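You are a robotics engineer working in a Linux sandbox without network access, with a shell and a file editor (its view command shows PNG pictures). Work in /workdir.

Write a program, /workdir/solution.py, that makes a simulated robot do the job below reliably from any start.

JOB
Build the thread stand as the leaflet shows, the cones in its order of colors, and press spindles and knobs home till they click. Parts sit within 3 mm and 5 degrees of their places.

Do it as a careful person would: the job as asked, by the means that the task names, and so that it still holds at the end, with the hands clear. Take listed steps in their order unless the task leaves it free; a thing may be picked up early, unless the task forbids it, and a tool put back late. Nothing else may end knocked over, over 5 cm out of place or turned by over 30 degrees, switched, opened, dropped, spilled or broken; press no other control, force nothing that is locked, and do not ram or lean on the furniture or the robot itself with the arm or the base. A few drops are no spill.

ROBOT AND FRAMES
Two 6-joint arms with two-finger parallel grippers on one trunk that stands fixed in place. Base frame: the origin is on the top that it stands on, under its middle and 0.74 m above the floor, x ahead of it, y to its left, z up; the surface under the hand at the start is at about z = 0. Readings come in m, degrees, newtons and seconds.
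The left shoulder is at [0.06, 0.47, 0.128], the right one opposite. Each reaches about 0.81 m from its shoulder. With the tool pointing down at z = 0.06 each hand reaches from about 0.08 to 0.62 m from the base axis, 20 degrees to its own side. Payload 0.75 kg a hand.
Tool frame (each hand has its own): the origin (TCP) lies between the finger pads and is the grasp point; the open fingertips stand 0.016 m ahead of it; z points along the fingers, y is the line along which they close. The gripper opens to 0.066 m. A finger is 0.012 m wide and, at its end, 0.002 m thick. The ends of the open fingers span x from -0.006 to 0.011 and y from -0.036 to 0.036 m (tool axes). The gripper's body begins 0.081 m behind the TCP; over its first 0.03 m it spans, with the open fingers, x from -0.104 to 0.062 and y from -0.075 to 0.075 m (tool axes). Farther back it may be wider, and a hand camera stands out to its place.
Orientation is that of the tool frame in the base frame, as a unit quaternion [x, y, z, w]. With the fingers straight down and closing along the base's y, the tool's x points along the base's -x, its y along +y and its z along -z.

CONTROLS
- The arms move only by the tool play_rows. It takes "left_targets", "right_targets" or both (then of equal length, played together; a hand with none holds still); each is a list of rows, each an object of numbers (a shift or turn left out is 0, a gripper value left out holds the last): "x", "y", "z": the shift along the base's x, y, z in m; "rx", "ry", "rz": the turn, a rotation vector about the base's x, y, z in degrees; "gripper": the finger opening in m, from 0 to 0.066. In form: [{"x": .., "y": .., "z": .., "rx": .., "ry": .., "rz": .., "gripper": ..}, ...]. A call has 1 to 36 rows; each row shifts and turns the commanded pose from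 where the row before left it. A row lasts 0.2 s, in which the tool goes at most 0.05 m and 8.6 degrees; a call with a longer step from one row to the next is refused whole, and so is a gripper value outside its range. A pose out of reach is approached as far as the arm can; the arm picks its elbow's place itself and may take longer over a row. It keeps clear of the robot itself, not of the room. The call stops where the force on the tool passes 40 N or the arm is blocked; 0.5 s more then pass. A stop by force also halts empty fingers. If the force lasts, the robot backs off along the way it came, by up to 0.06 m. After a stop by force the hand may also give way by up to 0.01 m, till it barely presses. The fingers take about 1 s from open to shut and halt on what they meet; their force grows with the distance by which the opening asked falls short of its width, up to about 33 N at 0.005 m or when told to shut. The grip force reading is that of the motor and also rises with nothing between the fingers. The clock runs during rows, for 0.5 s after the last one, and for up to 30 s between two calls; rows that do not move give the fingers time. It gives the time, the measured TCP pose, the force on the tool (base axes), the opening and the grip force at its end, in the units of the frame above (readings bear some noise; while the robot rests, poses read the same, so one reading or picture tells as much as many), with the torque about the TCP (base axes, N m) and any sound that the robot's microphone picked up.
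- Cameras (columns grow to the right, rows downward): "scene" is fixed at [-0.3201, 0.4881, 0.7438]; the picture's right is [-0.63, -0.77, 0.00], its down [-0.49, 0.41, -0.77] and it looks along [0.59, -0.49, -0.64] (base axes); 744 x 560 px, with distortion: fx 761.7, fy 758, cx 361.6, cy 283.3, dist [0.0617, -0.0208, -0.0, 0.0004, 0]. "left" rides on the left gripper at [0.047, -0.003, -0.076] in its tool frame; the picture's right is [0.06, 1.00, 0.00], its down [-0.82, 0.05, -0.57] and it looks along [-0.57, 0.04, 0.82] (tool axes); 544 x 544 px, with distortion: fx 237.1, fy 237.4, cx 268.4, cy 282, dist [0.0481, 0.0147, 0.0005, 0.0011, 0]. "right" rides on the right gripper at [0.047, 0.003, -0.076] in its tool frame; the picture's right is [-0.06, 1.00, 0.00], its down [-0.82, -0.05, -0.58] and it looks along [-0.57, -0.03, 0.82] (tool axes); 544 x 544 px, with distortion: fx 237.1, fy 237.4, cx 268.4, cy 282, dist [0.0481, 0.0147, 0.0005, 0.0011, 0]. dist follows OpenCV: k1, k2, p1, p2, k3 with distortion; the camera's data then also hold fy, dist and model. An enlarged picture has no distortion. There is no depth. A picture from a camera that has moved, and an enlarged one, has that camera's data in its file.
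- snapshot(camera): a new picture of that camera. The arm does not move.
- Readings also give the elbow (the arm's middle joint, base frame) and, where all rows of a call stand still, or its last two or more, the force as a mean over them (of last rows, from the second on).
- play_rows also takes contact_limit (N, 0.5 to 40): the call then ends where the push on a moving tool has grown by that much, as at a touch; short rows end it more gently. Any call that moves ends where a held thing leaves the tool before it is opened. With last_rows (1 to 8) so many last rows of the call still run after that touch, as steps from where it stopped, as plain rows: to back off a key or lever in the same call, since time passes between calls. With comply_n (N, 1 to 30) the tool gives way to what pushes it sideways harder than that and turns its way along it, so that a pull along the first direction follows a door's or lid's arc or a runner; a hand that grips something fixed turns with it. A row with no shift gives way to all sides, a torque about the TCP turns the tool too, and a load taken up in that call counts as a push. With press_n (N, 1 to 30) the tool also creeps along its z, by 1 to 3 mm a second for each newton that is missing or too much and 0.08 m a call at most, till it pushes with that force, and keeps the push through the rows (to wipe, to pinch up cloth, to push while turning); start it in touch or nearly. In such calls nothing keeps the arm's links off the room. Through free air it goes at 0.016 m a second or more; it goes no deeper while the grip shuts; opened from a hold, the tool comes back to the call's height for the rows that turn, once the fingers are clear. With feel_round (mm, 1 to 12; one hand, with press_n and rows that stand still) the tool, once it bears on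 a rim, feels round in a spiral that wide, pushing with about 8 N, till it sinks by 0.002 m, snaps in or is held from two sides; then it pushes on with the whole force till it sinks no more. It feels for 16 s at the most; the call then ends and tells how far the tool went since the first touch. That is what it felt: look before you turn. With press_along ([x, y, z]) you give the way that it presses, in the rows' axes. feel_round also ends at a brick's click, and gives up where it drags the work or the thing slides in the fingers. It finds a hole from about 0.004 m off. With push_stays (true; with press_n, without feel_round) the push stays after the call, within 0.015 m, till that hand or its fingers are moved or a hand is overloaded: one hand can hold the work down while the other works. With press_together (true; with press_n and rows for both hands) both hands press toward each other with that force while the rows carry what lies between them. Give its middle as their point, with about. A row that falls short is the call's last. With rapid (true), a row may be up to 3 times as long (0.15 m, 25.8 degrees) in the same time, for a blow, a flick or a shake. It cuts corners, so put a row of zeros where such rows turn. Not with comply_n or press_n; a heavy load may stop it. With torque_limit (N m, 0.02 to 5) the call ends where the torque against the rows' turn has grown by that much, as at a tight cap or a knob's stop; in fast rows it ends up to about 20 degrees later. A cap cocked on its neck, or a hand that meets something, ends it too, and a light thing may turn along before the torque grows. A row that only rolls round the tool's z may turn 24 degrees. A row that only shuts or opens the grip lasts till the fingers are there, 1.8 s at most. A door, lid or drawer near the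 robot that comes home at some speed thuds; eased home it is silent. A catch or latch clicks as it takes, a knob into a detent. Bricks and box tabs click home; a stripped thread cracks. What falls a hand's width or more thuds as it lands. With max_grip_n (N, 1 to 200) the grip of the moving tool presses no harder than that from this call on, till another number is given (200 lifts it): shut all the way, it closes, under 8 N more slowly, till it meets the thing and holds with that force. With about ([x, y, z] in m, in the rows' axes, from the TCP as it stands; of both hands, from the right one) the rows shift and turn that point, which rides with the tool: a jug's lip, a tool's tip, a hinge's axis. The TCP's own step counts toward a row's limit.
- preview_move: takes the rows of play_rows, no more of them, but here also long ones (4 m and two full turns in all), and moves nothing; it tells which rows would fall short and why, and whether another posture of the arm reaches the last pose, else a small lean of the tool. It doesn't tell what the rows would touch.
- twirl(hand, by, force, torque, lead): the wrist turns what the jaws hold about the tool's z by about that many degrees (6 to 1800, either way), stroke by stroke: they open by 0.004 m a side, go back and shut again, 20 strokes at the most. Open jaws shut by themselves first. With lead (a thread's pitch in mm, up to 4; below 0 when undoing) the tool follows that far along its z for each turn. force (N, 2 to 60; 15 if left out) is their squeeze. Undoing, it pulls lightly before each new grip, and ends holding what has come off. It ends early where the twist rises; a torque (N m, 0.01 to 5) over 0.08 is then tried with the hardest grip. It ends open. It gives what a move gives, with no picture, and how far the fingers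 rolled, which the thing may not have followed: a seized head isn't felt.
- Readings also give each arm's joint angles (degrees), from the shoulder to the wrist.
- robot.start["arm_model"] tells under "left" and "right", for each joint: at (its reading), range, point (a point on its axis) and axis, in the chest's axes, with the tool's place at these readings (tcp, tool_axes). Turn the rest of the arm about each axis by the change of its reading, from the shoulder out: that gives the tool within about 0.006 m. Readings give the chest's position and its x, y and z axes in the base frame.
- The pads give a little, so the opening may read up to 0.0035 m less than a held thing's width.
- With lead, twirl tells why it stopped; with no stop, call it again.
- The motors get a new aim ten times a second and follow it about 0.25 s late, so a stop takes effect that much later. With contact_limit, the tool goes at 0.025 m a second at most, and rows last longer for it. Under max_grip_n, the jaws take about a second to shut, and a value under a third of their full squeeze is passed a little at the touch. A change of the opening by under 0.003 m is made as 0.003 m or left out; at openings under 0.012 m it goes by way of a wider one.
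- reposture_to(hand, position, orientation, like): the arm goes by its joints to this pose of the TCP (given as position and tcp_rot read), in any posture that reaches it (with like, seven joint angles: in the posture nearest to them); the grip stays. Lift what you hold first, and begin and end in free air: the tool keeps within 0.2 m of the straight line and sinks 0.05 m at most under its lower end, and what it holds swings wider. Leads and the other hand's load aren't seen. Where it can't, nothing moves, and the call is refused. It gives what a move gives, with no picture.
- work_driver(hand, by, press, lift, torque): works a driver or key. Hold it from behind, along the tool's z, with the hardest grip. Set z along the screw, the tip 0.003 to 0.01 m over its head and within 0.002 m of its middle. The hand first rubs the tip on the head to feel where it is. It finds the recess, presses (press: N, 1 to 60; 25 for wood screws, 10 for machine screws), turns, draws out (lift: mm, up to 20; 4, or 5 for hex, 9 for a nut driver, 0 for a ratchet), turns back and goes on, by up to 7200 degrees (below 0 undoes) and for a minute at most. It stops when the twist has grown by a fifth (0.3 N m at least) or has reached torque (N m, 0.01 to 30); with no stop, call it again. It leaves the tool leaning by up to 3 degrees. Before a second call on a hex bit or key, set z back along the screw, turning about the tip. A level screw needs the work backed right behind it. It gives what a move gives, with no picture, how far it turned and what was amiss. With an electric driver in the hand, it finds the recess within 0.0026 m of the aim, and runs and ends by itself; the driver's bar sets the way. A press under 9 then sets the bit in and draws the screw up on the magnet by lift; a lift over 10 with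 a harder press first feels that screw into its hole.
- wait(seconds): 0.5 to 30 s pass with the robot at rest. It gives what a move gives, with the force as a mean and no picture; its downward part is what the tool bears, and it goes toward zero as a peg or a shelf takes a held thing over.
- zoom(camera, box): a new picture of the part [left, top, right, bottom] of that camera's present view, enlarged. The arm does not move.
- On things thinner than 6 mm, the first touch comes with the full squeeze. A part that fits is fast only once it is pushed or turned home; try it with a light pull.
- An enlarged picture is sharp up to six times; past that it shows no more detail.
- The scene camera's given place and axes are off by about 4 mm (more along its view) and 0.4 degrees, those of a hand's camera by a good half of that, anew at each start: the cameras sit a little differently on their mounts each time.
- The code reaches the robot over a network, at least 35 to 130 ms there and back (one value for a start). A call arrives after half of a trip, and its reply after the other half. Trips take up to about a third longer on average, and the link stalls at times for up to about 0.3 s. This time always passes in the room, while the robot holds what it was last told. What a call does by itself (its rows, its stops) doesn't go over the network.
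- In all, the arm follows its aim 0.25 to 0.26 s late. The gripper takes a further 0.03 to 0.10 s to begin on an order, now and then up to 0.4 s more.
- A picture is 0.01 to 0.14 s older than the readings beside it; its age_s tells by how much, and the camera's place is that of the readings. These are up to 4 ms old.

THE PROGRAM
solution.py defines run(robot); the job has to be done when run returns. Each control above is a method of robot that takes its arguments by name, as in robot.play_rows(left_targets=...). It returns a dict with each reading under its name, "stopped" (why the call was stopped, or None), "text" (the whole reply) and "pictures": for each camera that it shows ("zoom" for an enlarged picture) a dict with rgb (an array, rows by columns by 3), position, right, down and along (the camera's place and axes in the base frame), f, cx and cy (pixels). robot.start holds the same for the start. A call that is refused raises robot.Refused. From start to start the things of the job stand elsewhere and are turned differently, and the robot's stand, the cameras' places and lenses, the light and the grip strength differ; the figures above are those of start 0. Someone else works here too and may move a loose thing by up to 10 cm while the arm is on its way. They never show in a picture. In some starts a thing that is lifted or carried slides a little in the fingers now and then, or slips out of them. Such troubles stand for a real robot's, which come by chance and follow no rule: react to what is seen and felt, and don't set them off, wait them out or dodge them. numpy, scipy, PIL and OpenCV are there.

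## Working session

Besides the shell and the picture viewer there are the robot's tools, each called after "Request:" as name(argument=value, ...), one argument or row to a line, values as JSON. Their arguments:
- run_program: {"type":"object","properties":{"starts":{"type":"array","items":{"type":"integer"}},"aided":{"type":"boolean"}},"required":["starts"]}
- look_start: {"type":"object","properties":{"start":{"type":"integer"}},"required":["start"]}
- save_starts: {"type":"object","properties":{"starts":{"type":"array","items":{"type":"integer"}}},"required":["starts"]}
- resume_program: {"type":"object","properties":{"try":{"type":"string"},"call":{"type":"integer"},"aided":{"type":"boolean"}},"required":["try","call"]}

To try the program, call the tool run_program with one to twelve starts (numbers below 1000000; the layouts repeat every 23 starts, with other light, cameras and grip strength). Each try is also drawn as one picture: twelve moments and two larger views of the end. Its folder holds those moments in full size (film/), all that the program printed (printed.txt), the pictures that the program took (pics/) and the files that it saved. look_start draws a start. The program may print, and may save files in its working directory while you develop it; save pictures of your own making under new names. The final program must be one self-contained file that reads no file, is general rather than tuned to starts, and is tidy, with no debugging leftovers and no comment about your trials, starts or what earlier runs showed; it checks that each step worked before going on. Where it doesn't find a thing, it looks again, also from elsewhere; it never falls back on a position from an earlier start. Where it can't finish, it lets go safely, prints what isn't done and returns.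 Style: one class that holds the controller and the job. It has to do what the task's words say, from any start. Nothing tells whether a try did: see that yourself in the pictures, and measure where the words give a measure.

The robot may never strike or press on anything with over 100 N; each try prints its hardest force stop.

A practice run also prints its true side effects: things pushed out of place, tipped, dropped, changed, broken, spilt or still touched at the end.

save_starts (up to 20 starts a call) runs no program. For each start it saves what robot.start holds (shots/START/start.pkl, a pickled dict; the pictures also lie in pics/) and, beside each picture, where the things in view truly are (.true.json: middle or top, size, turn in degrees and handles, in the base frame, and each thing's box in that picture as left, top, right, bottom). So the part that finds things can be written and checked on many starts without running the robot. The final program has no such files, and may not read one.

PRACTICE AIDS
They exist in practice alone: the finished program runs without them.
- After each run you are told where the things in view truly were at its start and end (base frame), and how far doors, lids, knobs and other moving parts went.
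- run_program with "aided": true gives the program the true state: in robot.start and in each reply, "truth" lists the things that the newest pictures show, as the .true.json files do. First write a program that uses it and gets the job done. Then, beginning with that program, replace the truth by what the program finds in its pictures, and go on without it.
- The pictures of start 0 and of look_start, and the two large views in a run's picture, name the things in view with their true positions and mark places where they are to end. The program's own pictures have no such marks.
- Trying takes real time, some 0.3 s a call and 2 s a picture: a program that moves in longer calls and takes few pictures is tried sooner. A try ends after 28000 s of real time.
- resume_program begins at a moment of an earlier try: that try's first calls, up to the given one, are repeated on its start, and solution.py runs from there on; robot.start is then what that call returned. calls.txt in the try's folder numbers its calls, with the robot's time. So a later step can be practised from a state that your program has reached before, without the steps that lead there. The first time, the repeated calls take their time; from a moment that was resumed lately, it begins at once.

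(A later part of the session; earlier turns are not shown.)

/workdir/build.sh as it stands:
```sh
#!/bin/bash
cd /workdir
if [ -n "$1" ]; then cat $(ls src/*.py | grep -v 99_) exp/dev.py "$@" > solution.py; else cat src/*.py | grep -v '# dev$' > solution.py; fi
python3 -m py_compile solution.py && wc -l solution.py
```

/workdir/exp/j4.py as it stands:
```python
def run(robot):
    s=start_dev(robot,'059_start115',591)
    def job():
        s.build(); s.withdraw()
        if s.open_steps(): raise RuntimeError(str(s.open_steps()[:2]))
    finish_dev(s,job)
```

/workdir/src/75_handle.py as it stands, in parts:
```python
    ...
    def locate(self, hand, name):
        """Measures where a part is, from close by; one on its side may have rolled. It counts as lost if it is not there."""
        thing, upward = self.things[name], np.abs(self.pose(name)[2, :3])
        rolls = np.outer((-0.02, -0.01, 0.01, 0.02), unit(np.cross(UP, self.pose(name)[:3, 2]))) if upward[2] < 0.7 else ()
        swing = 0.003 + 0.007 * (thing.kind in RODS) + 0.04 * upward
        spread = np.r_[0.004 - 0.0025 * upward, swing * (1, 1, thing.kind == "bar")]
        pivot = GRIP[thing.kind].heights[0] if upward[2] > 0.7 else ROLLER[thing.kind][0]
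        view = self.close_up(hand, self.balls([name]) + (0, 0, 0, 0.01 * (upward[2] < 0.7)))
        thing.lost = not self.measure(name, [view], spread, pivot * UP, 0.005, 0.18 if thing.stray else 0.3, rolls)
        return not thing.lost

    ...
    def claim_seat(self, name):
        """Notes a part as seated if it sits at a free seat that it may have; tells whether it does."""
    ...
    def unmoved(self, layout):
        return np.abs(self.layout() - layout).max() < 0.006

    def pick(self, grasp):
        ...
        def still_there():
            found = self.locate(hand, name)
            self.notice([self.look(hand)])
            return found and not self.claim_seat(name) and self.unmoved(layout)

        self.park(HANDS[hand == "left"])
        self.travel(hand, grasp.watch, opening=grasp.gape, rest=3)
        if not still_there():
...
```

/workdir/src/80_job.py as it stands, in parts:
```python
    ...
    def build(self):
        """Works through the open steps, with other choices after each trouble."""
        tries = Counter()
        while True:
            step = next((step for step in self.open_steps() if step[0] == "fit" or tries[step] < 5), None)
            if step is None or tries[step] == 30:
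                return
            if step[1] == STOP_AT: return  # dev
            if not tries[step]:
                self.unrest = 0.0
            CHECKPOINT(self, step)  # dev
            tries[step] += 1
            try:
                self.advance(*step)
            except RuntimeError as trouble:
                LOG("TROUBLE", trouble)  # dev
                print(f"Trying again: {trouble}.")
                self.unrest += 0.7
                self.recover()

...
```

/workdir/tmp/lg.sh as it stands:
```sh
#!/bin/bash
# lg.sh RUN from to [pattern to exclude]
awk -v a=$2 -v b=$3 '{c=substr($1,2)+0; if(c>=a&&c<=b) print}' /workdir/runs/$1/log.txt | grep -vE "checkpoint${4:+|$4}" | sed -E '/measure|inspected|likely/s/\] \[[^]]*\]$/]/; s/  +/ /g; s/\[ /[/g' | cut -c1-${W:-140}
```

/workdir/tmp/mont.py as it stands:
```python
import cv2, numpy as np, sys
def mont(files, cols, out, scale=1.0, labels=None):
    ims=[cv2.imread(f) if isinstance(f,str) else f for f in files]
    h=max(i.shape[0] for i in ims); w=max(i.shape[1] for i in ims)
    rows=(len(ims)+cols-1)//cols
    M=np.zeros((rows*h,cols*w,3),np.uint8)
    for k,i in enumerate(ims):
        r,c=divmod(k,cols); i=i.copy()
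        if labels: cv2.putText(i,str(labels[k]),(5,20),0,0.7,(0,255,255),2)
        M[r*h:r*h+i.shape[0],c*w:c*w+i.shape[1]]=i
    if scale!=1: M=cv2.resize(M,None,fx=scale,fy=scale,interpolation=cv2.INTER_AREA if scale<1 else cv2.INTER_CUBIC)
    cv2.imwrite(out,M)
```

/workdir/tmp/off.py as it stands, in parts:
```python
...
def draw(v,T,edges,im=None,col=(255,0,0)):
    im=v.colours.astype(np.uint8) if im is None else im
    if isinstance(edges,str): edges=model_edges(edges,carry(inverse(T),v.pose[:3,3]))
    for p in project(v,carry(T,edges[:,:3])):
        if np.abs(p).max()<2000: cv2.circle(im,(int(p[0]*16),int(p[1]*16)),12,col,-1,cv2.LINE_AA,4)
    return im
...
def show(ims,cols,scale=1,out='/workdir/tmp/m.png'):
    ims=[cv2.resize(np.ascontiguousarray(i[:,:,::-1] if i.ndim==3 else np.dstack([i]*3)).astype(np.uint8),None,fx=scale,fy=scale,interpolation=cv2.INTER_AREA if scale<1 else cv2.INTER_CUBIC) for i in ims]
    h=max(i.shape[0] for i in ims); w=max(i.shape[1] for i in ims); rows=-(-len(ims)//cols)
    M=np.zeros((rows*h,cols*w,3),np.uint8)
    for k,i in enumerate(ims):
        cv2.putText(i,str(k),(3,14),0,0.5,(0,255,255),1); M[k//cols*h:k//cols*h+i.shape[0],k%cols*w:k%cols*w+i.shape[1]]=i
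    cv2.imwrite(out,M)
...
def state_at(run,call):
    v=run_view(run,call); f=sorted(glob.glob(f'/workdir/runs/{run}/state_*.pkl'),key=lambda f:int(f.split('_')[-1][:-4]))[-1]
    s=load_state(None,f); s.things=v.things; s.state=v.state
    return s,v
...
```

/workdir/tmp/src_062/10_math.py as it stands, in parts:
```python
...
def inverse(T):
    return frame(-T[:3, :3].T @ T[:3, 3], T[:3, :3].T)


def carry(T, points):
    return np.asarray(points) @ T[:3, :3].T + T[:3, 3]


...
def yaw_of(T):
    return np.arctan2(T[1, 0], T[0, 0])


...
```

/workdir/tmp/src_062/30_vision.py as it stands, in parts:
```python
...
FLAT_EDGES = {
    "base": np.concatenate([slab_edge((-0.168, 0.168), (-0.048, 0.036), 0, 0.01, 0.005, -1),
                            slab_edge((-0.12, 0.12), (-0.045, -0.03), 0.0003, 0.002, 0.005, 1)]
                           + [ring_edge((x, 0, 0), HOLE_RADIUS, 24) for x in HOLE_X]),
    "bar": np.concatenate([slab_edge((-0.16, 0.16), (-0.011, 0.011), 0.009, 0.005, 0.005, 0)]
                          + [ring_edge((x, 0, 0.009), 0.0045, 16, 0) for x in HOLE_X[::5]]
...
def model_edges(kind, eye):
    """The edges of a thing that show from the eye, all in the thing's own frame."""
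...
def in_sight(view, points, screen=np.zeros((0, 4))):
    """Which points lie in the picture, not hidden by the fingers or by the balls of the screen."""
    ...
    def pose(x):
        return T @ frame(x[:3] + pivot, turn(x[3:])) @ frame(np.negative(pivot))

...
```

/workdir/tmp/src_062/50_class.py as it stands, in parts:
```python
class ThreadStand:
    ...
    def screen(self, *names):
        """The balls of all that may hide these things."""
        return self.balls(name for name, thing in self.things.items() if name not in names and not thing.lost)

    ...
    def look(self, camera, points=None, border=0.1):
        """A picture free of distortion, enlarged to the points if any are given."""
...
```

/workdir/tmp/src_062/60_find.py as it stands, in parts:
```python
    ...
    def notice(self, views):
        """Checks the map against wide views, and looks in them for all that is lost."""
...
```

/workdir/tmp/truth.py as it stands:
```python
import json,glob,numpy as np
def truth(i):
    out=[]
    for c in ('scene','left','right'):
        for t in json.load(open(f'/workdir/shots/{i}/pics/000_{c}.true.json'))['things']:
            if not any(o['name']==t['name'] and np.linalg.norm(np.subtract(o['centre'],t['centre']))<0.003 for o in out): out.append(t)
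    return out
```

```bash
cd /workdir && W=170 tmp/lg.sh 063_start143 320 400 | head -70; ls runs/063_start143 | head -60 | tr '\n' ' '
```

```text
[320 561s] hold pad 3 0.58 64 moved [-0.27 -0.03 0.18] [1.79 0.17 0.06] w 44.7
[322 563s] hold pad 3 0.37 42 moved [0.04 0.21 -1.23] [1.45 0.07 0.09] w 44.7
[322 563s] try [0.1 0. 3.7] [0.3 1. -1.4] [-0.6 -0.3 -3.6] [-0.7 -0.7 -6.5] lag [1.]
[323 565s] STOPPED stopped in row 1 (right hand): the held thing left the tool; the comma
[324 569s] lowered [-1.08 0.47 -0.46] F[-0.5 1.5 5.3] w44.7 stop=None
[327 571s] measure pad 3 0.54 55 [0.01 0.18 -0.14] [0.04 -0.13]
[327 571s] pick pad 4 right lean 10 cost 2.6 gape 0.064 [-25.98 15. 0. -25.98 15. 40. ]
[329 578s] measure pad 4 0.23 28 [0.99 0.92 -2.97] [-0.02 0.02]
[332 581s] spotted pad 4 [459.47 -126.15 -0.6 ] 0.56 61
[332 581s] measure base 0.0 0 [0. 0. 0.] [0. 0.]
[332 581s] pick pad 4 right lean 10 cost 1.2 gape 0.064 [-30. 0. 0. -30. 0. 40.]
[334 584s] measure pad 4 0.25 29 [-0.35 1.51 -2.24] [-0.02 -0. ]
[337 588s] spotted pad 4 [459.64 -126.54 -0.75] 0.56 61
[337 588s] measure base 0.0 0 [0. 0. 0.] [0. 0.]
[337 588s] pick pad 4 right lean 10 cost 1.2 gape 0.064 [-30. 0. 0. -30. 0. 40.]
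[339 591s] measure pad 4 0.19 22 [-0.54 1.75 -2.16] [-0.03 0.01]
[340 591s] spotted pad 4 [458.74 -125.4 -1.99] 0.5 59
[340 591s] pick pad 4 right lean 10 cost 2.5 gape 0.064 [-25.98 15. 0. -25.98 15. 40. ]
[342 595s] measure pad 4 0.25 30 [0.73 0.98 -1.44] [-0.01 0.04]
[345 598s] spotted pad 4 [459.74 -125.95 -2.23] 0.59 65
[345 598s] measure base 0.0 0 [0. 0. 0.] [0. 0.]
[345 598s] pick pad 4 right lean 10 cost 1.1 gape 0.064 [-30. 0. 0. -30. 0. 40.]
[347 602s] measure pad 4 0.25 29 [-0.41 1.3 -0.8 ] [-0.01 0.01]
[348 602s] spotted pad 4 [458.94 -125.34 -2.65] 0.48 57
[348 602s] pick pad 4 right lean 10 cost 1.0 gape 0.064 [-30. 0. 0. -30. 0. 40.]
[350 605s] measure pad 4 0.22 26 [0.3 0.73 -0.89] [-0. 0.01]
[351 605s] spotted pad 4 [459.08 -125.24 -3.29] 0.42 50
[351 605s] pick pad 4 right lean 10 cost 1.0 gape 0.064 [-30. 0. 0. -30. 0. 40.]
[353 608s] measure pad 4 0.23 28 [0.06 0.74 -0.4 ] [-0.01 -0. ]
[356 611s] measure base 0.0 0 [0. 0. 0.] [0. 0.]
[356 611s] likely pad 0.69 [458.64 -128.06 24.96]
[356 611s] likely pad 0.46 [514.57 -64.84 23.88]
[356 611s] likely pad 0.45 [513.83 -106.26 23.33]
[356 611s] likely pad 0.45 [527.98 -206.48 32.48]
[357 611s] inspected pad 4 1 0.53 [459.68 -125.26 0.97]
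[358 611s] inspected pad 4 1 0.2 [456.88 -130.91 25.46]
[359 611s] inspected pad 4 1 0.46 [513.73 -43.1 27.47]
[360 611s] inspected pad 4 1 0.33 [518.31 -131.17 25.63]
[362 616s] spotted pad 4 [459.06 -125.88 -3.14] 0.65 78
[362 616s] measure base 0.0 0 [0. 0. 0.] [0. 0.]
[362 616s] pick pad 4 right lean 10 cost 0.9 gape 0.064 [-30. 0. 0. -30. 0. 40.]
[364 620s] measure pad 4 0.25 29 [0.33 1.62 -0.04] [-0.01 0.01]
[365 620s] spotted pad 4 [459.44 -124.85 -3.66] 0.42 49
[365 620s] pick pad 4 right lean 10 cost 1.0 gape 0.064 [-30. 0. 0. -30. 0. 40.]
[367 623s] measure pad 4 0.26 31 [-0.05 0.52 0.17] [-0.01 0.02]
[370 626s] spotted pad 4 [459.94 -125.92 -3.52] 0.57 63
[370 626s] measure base 0.0 0 [0. 0. 0.] [0. 0.]
[370 626s] pick pad 4 right lean 10 cost 1.1 gape 0.064 [-30. 0. 0. -30. 0. 40.]
[372 629s] measure pad 4 0.26 31 [-0.57 1.37 0.37] [-0.01 0.01]
[373 629s] spotted pad 4 [459.04 -125.05 -3.36] 0.45 53
[373 629s] pick pad 4 right lean 10 cost 1.0 gape 0.064 [-30. 0. 0. -30. 0. 40.]
[375 633s] measure pad 4 0.24 28 [0.12 0.35 -0.05] [0. -0.]
[376 633s] spotted pad 4 [458.88 -125.32 -3.89] 0.47 57
[376 633s] pick pad 4 right lean 10 cost 2.4 gape 0.064 [-25.98 15. 0. -25.98 15. 40. ]
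[378 636s] measure pad 4 0.26 31 [1.69 1.65 -2.23] [-0.02 0.01]
[379 636s] spotted pad 4 [459.2 -125.1 -3.25] 0.45 53
[379 636s] pick pad 4 right lean 10 cost 1.0 gape 0.064 [-30. 0. 0. -30. 0. 40.]
[381 639s] measure pad 4 0.27 32 [0.4 0.36 -0.49] [-0.01 0.01]
[382 639s] spotted pad 4 [459.26 -125.55 -2.91] 0.48 57
[382 639s] pick pad 4 right lean 10 cost 1.0 gape 0.064 [-30. 0. 0. -30. 0. 40.]
[384 642s] measure pad 4 0.24 28 [0.37 1.06 -0.85] [-0.01 0.01]
[385 642s] spotted pad 4 [459.31 -125.21 -3.79] 0.5 59
[385 642s] pick pad 4 right lean 10 cost 1.0 gape 0.064 [-30. 0. 0. -30. 0. 40.]
[387 645s] measure pad 4 0.24 28 [-0.02 0.69 0.14] [-0.01 0.01]
[388 645s] spotted pad 4 [459.19 -125.02 -4.13] 0.47 56
[388 645s] pick pad 4 right lean 10 cost 1.0 gape 0.064 [-30. 0. 0. -30. 0. 40.]
[390 648s] measure pad 4 0.28 33 [-0.01 0.28 0.76] [-0. 0.01]
[391 648s] spotted pad 4 [459.07 -125.14 -3.3 ] 0.45 54
[391 648s] pick pad 4 right lean 10 cost 1.0 gape 0.064 [-30. 0. 0. -30. 0. 40.]
[393 651s] measure pad 4 0.24 29 [0.15 0.7 -0.24] [-0.01 0.01]
calls.txt film film.png log.txt meta.pkl pics printed.txt solution.py state_104.pkl state_112.pkl state_129.pkl state_139.pkl state_154.pkl state_162.pkl state_176.pkl state_192.pkl state_204.pkl state_214.pkl state_226.pkl state_239.pkl state_256.pkl state_271.pkl state_294.pkl state_309.pkl state_327.pkl state_330.pkl state_332.pkl state_335.pkl state_337.pkl state_340.pkl state_343.pkl state_345.pkl state_348.pkl state_351.pkl state_354.pkl state_362.pkl state_365.pkl state_368.pkl state_370.pkl state_373.pkl state_376.pkl state_379.pkl state_382.pkl state_385.pkl state_388.pkl state_391.pkl state_394.pkl state_397.pkl state_400.pkl state_402.pkl state_405.pkl state_408.pkl state_411.pkl state_414.pkl state_419.pkl state_52.pkl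 state_76.pkl state_87.pkl 
```

```bash
cd /workdir && grep -n -E "spotted bar|spotted pad|measure bar" runs/063_start143/log.txt | head -20; cat tmp/ov.py; cat tmp/chk.py
```

```text
3:[73 154s] spotted bar [479.16  26.74  11.99] 0.98 274
8:[73 154s] spotted pad 1 [334.46 -23.08   0.02] 0.75 92
9:[73 154s] spotted pad 2 [ 291.29 -327.47   -0.52] 0.73 97
10:[73 154s] spotted pad 3 [ 476.57 -263.58   -0.69] 0.7 89
11:[73 154s] spotted pad 4 [ 458.33 -125.56   -0.3 ] 0.42 50
155:[332 581s] spotted pad 4 [ 459.47 -126.15   -0.6 ] 0.56 61
161:[337 588s] spotted pad 4 [ 459.64 -126.54   -0.75] 0.56 61
166:[340 591s] spotted pad 4 [ 458.74 -125.4    -1.99] 0.5 59
171:[345 598s] spotted pad 4 [ 459.74 -125.95   -2.23] 0.59 65
176:[348 602s] spotted pad 4 [ 458.94 -125.34   -2.65] 0.48 57
180:[351 605s] spotted pad 4 [ 459.08 -125.24   -3.29] 0.42 50
194:[362 616s] spotted pad 4 [ 459.06 -125.88   -3.14] 0.65 78
199:[365 620s] spotted pad 4 [ 459.44 -124.85   -3.66] 0.42 49
204:[370 626s] spotted pad 4 [ 459.94 -125.92   -3.52] 0.57 63
209:[373 629s] spotted pad 4 [ 459.04 -125.05   -3.36] 0.45 53
213:[376 633s] spotted pad 4 [ 458.88 -125.32   -3.89] 0.47 57
217:[379 636s] spotted pad 4 [ 459.2  -125.1    -3.25] 0.45 53
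221:[382 639s] spotted pad 4 [ 459.26 -125.55   -2.91] 0.48 57
225:[385 642s] spotted pad 4 [ 459.31 -125.21   -3.79] 0.5 59
229:[388 645s] spotted pad 4 [ 459.19 -125.02   -4.13] 0.47 56
exec(open('/workdir/tmp/off.py').read())
run=sys.argv[1]; M=pickle.load(open(f'/workdir/runs/{run}/meta.pkl','rb'))
def near(c): return min(M,key=lambda k:abs(k-c-0.1))
cs=[near(int(c.rstrip('r'))) for c in sys.argv[2:]]; print(cs)
ims=[run_view(run,k).rgb if c.endswith('r') else overlay(run,k) for c,k in zip(sys.argv[2:],cs)]
n=len(ims); show(ims,min(n,3) if n not in(4,7,8) else 4,0.8 if n<=3 else 0.65)
# chk.py RUNPREFIX : leaflet (rectified from a hand picture), number strip and the finished stand for each try
exec(open('/workdir/tmp/off.py').read())
rows=[]
runs=sorted(sum((glob.glob(f'/workdir/runs/{p}*') for p in sys.argv[1:]),[]),key=lambda r:(r.split('/')[-1][:3],int(r.split('start')[-1])))
def view_of(f):
    p=loadpic(f); v=new_view(p['rgb']); v.rgb=p['rgb']; v.f,v.centre,v.pose=p['f'],np.array([p['cx'],p['cy']]),ThreadStand.camera_frame(p); return v
def rect(v,T,x,y,s):
    X,Y=np.meshgrid(np.arange(x[0],x[1],s),np.arange(y[1],y[0],-s))
    return sample(v.colours,project(v,carry(T,np.stack([X,Y,0*X],-1))),cv2.INTER_CUBIC).clip(0,255).astype(np.uint8)
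for r in runs:
    files=sorted(glob.glob(r+'/pics/*_zoom.png'),key=lambda f:int(os.path.basename(f).split('_')[0]))
    leaf=base=None
    for n,f in enumerate(files[:45]+files[:45]):
        if n>=45 and leaf and base: break
        v=view_of(f)
        if v.rgb.shape[0]!=v.rgb.shape[1]: continue
        if base is None:
            b=spot_base(v)
            if b and v.f>330: base=(v,b.pose)
        if v.f<260:
            l=spot_leaflet(v)
            P=v.pose.copy()
            for w in ([] if l or n<45 else [(a,b,0) for a in (-.04,0,.04) for b in (-.04,0,.04)]):
                v.pose=frame(P[:3,3],turn(w)@P[:3,:3]); l=spot_leaflet(v)
                if l: break
            if l:
                sc=in_sight(v,carry(l.pose,[(x,y,0) for x in np.linspace(-.2,.1,7) for y in (0.02,.1,.18)])).mean()-np.linalg.norm(v.pose[:3,3]-carry(l.pose,(-0.05,.1,0)))
                if leaf is None or sc>leaf[0]: leaf=(sc,v,l)
    a=rect(leaf[1],leaf[2].pose,(-.21,.07),(0.0,.19),0.19/250)[:250]
    b=rect(base[0],base[1],(-.17,.17),(-.05,.04),0.34/368)[:,:368]
    end=cv2.imread(sorted(glob.glob(r+'/film/*.png'))[-1])[:,:,::-1]
    h,w=end.shape[:2]; c=cv2.resize(end[int(.25*h):int(.72*h),int(.33*w):int(.72*w)],(280,250),interpolation=cv2.INTER_CUBIC)
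    first=cv2.imread(sorted(glob.glob(r+'/film/*.png'))[0])[:,:,::-1]
    im=np.zeros((250+100,368+280,3),np.uint8); im[:250,:368]=a[:250,:368]; im[250:250+b.shape[0],:b.shape[1]]=b[:100]; im[:250,368:]=c
    flipped=base[1][1,0]>0
    cv2.putText(im,r.split('/')[-1]+(' "1" on right' if flipped else ' "1" on left'),(375,280),0,0.55,(255,255,255),1)
    cv2.putText(im,' '.join(leaf[2].order),(375,310),0,0.55,(255,255,255),1)
    rows.append(im)
show(rows,2)
```

```bash
cd /workdir && cat > tmp/t143.py <<'EOF'
exec(open('/workdir/tmp/off.py').read())
run='063_start143'
ims=[]
for call in (329,334,339):
    s,v=state_at(run,call); n='pad 4'
    print(call, s.pose(n)[:3,3]*1e3, s.pose('bar')[:3,3]*1e3, np.degrees(yaw_of(s.pose('bar'))))
    im=v.rgb.copy()
    T=s.pose(n)
    e=model_edges('pad',carry(inverse(T),v.pose[:3,3])); e=e[in_sight(v,carry(T,e[:,:3]),s.screen(n))]
    draw(v,T,e,im)
    Tb=s.pose('bar'); eb=FLAT_EDGES['bar']; draw(v,Tb,eb,im,(0,255,0))
    ims.append(im)
show(ims,3,1.0)
EOF
python3 tmp/t143.py
```

```text
329 [ 458.33 -125.56   -0.3 ] [479.16  26.74  11.99] 87.52712045449839
334 [ 459.47 -126.15   -0.6 ] [479.16  26.74  11.99] 87.52712045449839
339 [ 459.64 -126.54   -0.75] [479.16  26.74  11.99] 87.52712045449839
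```

View /workdir/tmp/m.png

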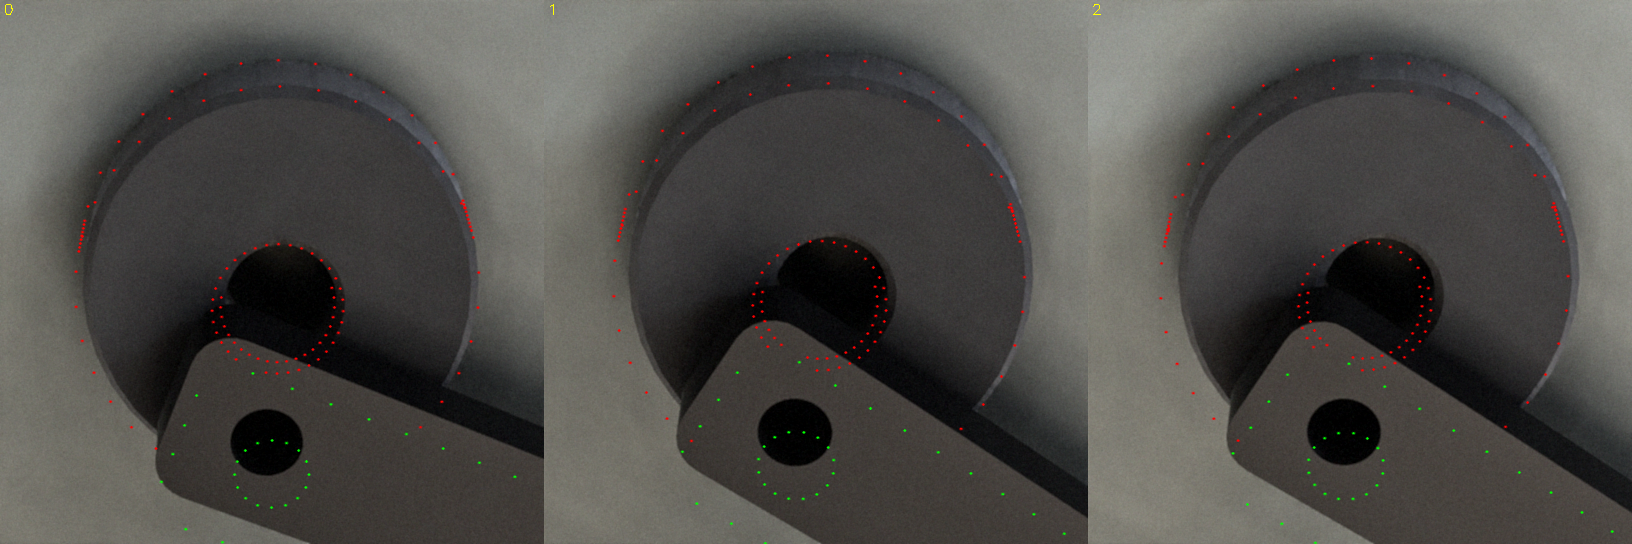

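```bash
cd /workdir && cp -r src tmp/src_063 && python3 - <<'EOF'
p='src/75_handle.py'; s=open(p).read()
s=s.replace('''0.18 if thing.stray else 0.3, rolls)''','''0.18 if thing.stray or self.unrest else 0.3, rolls)''')
s=s.replace('''            self.notice([self.look(hand)])
            return found and not self.claim_seat(name) and self.unmoved(layout)
''','''            self.notice([self.look(hand)])
            if not found:
                raise RuntimeError(f"the {name} is not seen where it was")
            return not self.claim_seat(name) and self.unmoved(layout)
''')
open(p,'w').write(s)
p='src/80_job.py'; s=open(p).read()
s=s.replace('''            if not tries[step]:
                self.unrest = 0.0
''','''            self.unrest = max(self.unrest, 0.3 * (tries[step] - 4)) if tries[step] else 0.0
''')
s=s.replace('''"""Works through the open steps, with other choices after each trouble."""''','''"""Works through the open steps, with other choices after each trouble and when a step drags on."""''')
open(p,'w').write(s)
EOF
sed -i "s/'059_start115',591/'063_start143',327/" exp/j4.py && ./build.sh exp/j4.py
```

```text
2103 solution.py
```

Request:
resume_program(
  try="063_start143",
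  call=327,
)

```text
start 143: the program ran to its end; ended at 1169 s after 389 calls; force stops 0; side effects: none; picture: runs/064_start143/film.png
truly, at the start (base frame, m): thread stand base middle [0.131, 0.048, 0.011], turned 81.0 degrees; felt pad middle [0.476, -0.26, 0.005], turned 148.0 degrees; embroidery cone middle [0.331, -0.104, 0.035], turned -105.0 degrees; felt pad middle [0.457, -0.121, 0.005], turned 127.0 degrees; embroidery cone middle [0.357, 0.12, 0.035], turned 33.0 degrees; felt pad middle [0.33, -0.02, 0.005], turned 99.0 degrees; embroidery cone middle [0.313, 0.217, 0.035], turned -75.0 degrees; felt pad middle [0.29, -0.324, 0.005], turned 25.0 degrees; embroidery cone middle [0.305, -0.211, 0.035], turned -7.0 degrees; thread guide bar middle [0.475, 0.029, 0.017], turned -92.0 degrees; guide post middle [0.247, 0.394, 0.091], turned -68.0 degrees; guide post middle [0.281, 0.31, 0.091], turned -68.0 degrees; spindle middle [0.206, 0.377, 0.053], turned -68.0 degrees; spindle middle [0.223, 0.335, 0.053], turned -68.0 degrees; spindle middle [0.24, 0.294, 0.053], turned -68.0 degrees; spindle middle [0.264, 0.352, 0.053], turned -68.0 degrees
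truly, at the end (base frame, m): thread stand base middle [0.131, 0.048, 0.011], turned 81.0 degrees; felt pad middle [0.12, 0.018, 0.026], turned -164.0 degrees; embroidery cone middle [0.11, -0.044, 0.066], turned -83.0 degrees; felt pad middle [0.111, -0.044, 0.026], turned -126.0 degrees; embroidery cone middle [0.12, 0.017, 0.066], turned -17.0 degrees; felt pad middle [0.138, 0.141, 0.026], turned 83.0 degrees; embroidery cone middle [0.129, 0.08, 0.066], turned -102.0 degrees; felt pad middle [0.129, 0.079, 0.026], turned -77.0 degrees; embroidery cone middle [0.139, 0.141, 0.066], turned 62.0 degrees; thread guide bar middle [0.124, 0.048, 0.161], turned -99.0 degrees; guide post middle [0.102, -0.098, 0.092], turned -119.0 degrees; spindle middle [0.129, 0.079, 0.054], turned 7.0 degrees; spindle middle [0.12, 0.018, 0.054], turned -171.0 degrees; spindle middle [0.139, 0.14, 0.054], turned -102.0 degrees; post knob middle [0.102, -0.098, 0.175], turned 44.0 degrees; post knob middle [0.147, 0.195, 0.175], turned 150.0 degrees
Trying again: the pad 4 is not seen where it was.
Trying again: the pad 4 is not seen at its seat.
Trying again: the red cone is not seen where it was.

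finished calls 716 cpu 33
```

```bash
cd /workdir && W=170 tmp/lg.sh 064_start143 327 420 'likely' | head -70
```

```text
[327 0s] pick pad 4 right lean 10 cost 2.6 gape 0.064 [-25.98 15. 0. -25.98 15. 40. ]
[329 578s] measure pad 4 0.21 25 [1.2 0.84 -2.66] [-0.01 0. ]
[330 578s] spotted pad 4 [458.84 -125.36 -1.58] 0.47 55
[330 578s] TROUBLE the pad 4 is not seen where it was
[330 578s] pick pad 4 right lean 10 cost 4.9 gape 0.064 [-25.98 15. 0. -25.98 15. 40. ]
[333 588s] measure pad 4 0.66 53 [0.51 0.07 -2.34] [0.02 -0.01]
[336 591s] measure pad 4 0.51 45 [-0.22 0.36 -0.39] [0. -0.01]
[343 599s] at grasp [-1. -0.33 -1.27]
[344 600s] stopped stopped in row 1 (right hand): the held thing left the tool; the comma
[346 603s] pinch 43.8 1.7
[346 603s] width 43.8 1.7
[349 608s] hold pad 4 0.56 63 moved [1.51 0.38 -1.71] [-1.43 -0.44 -0.23] w 43.8
[349 608s] mate pad 4 1 cost 2.2 0.008
[353 619s] hold pad 4 0.62 69 moved [-0.5 0.01 0.23] [2.55 -0.07 0.44] w 43.8
[354 619s] measure base 0.78 125 [-0.63 -2.92 -0.18] [0. 0.]
[354 619s] measure spindle 3 0.67 45 [0.07 0.38 0.04] [0.87 1.38]
[362 630s] hold pad 4 0.69 77 moved [0.12 -0.04 -0.16] [-0.45 0.11 -0.09] w 43.8
[364 631s] hold pad 4 0.62 69 moved [0.06 -0.06 -0.08] [-0.21 0.23 -0.04] w 43.8
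[364 631s] try [0.3 0.5 2.7] [-0.1 -0.3 -0.6] [-0.1 -0.9 -2. ] [0.2 0.5 -5.1] lag [0.3]
[365 635s] lowered [-0.81 0.15 0.81] F[-1.4 -0.9 3.9] w43.8 stop=None
[368 638s] measure pad 4 0.24 18 [1.49 1.76 -1.3 ] [0.05 -0.03]
[368 638s] TROUBLE the pad 4 is not seen at its seat
[371 649s] measure base 0.91 239 [1.16 2.75 -0.21] [0.03 -0.02]
[372 649s] inspected pad 4 1 0.58 [115.83 -44.2 26.26]
[373 649s] inspected pad 4 1 0.0 [119. -48. 5.]
[374 649s] inspected pad 4 1 0.57 [114.99 -43.68 27.6 ]
[375 649s] inspected pad 4 1 0.0 [103.91 -42.82 31.95]
[376 649s] inspected pad 4 1 0.47 [67.74 -69.77 29.25]
[380 662s] inspected pad 4 2 0.66 [114.18 -43.81 25.35]
[384 674s] inspected pad 4 3 0.56 [115.35 -44.12 27.18]
[384 674s] pick yellow cone right lean 0 cost 0.1 gape 0.056 [0. 0. 40.]
[387 686s] measure yellow cone 0.87 183 [-0.8 -0.59 -2.61] [0.34 -0.11]
[390 688s] measure yellow cone 0.89 177 [-0.01 0.01 -0.03] [0.41 -0.11]
[396 695s] at grasp [0.66 0.28 0.77]
[397 696s] width 35.4 33.0
[399 699s] hold yellow cone 0.74 127 moved [-0.27 0.39 -0.17] [0.11 -0.13 -0. ] w 35.4
[399 699s] mate yellow cone 1 cost 0.1 0
[402 704s] hold yellow cone 0.81 138 moved [0.03 -0.05 -0. ] [-0.02 0.04 0. ] w 35.4
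[403 704s] measure base 0.69 159 [-0.13 -0.02 -0.04] [0.02 -0.04]
[403 704s] measure spindle 3 0.85 105 [-0.3 0.09 0.16] [0.56 -0.03]
[413 716s] hold yellow cone 0.83 143 moved [-0. 0. 0.] [0.01 -0. -0. ] w 35.1
[415 718s] hold yellow cone 0.87 148 moved [-0.02 0.01 0.01] [0.02 -0.01 -0. ] w 35.1
[415 718s] try [0.1 0.4 1. ] [-0. -0.6 -0.9] [0.2 0.4 -3.1] [-0.6 -2.3 -8.1] lag [-0.]
[416 721s] lowered [-1.24 -0.87 -0.45] F[0.5 1.5 4.2] w35.1 stop=None
[419 724s] measure yellow cone 0.83 179 [-0.47 -0.73 0.24] [0.44 -0.21]
[419 724s] pick red cone left lean 0 cost 0.1 gape 0.056 [0. 0. 40.]
```

```bash
cd /workdir && ./build.sh && grep -n -E "LOG|VERBOSE|STOP_AT|CHECKPOINT|INFO|trace\b|# dev|open\(|pickle" solution.py; python3 -m pyflakes solution.py 2>/dev/null; grep -n "#" solution.py | cut -c1-170; cp solution.py tmp/final_v3.py; cp -r src tmp/src_065
```

```text
1987 solution.py
17:# The arms: link lengths (m); each joint's limits, half friction band, jitter per move (rad), sag (rad/m) and stiffness (N m/rad).
30:# A finger's cross sections, as z, span in x and span in y outward from its pad (tool frame, m).
34:# The stand's base, in its own axes: x along the holes from "1" to "4", y away from the number strip.
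40:# The rack that the rods come in, the rest under the bar and the leaflet (m).
46:# Colours, as spans of hue, saturation and brightness, with the table taken as white.
57:# The turned parts, in mm from the foot up: outline (z, r), bore radius and rims (z, r, 1 if brighter outside).
71:# Each part taken roughly as a roller: the height of its middle, half its length and its radius (m).
75:# Everything on the table, as name, kind and colour.
81:# How each kind is held: its width, the openings to come with and to close to, how deep in the fingers, at what heights and leans (degrees).
91:# Where each kind goes: its foot's height over the base's top, how far it slides on or in, and how far short of home a catch stops it.
98:# Places (x, y, lean) from which the hands look over the table, each on its own side.
268:# The robot's own fixed parts: the trunk, and an arm's foot with the housing behind it.
273:# The number strip, and the light brim in front of it, which look like a dark part and like a rod.
744:    # ---- Arms
871:    # ---- The map of things
900:    # ---- Keeping clear
1006:    # ---- Cameras
1041:    # ---- Calibration
1119:    # ---- Finding things
1316:    # ---- Planning grips
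1507:    # ---- Measuring parts
1628:    # ---- Handling parts
1859:    # ---- The job
```

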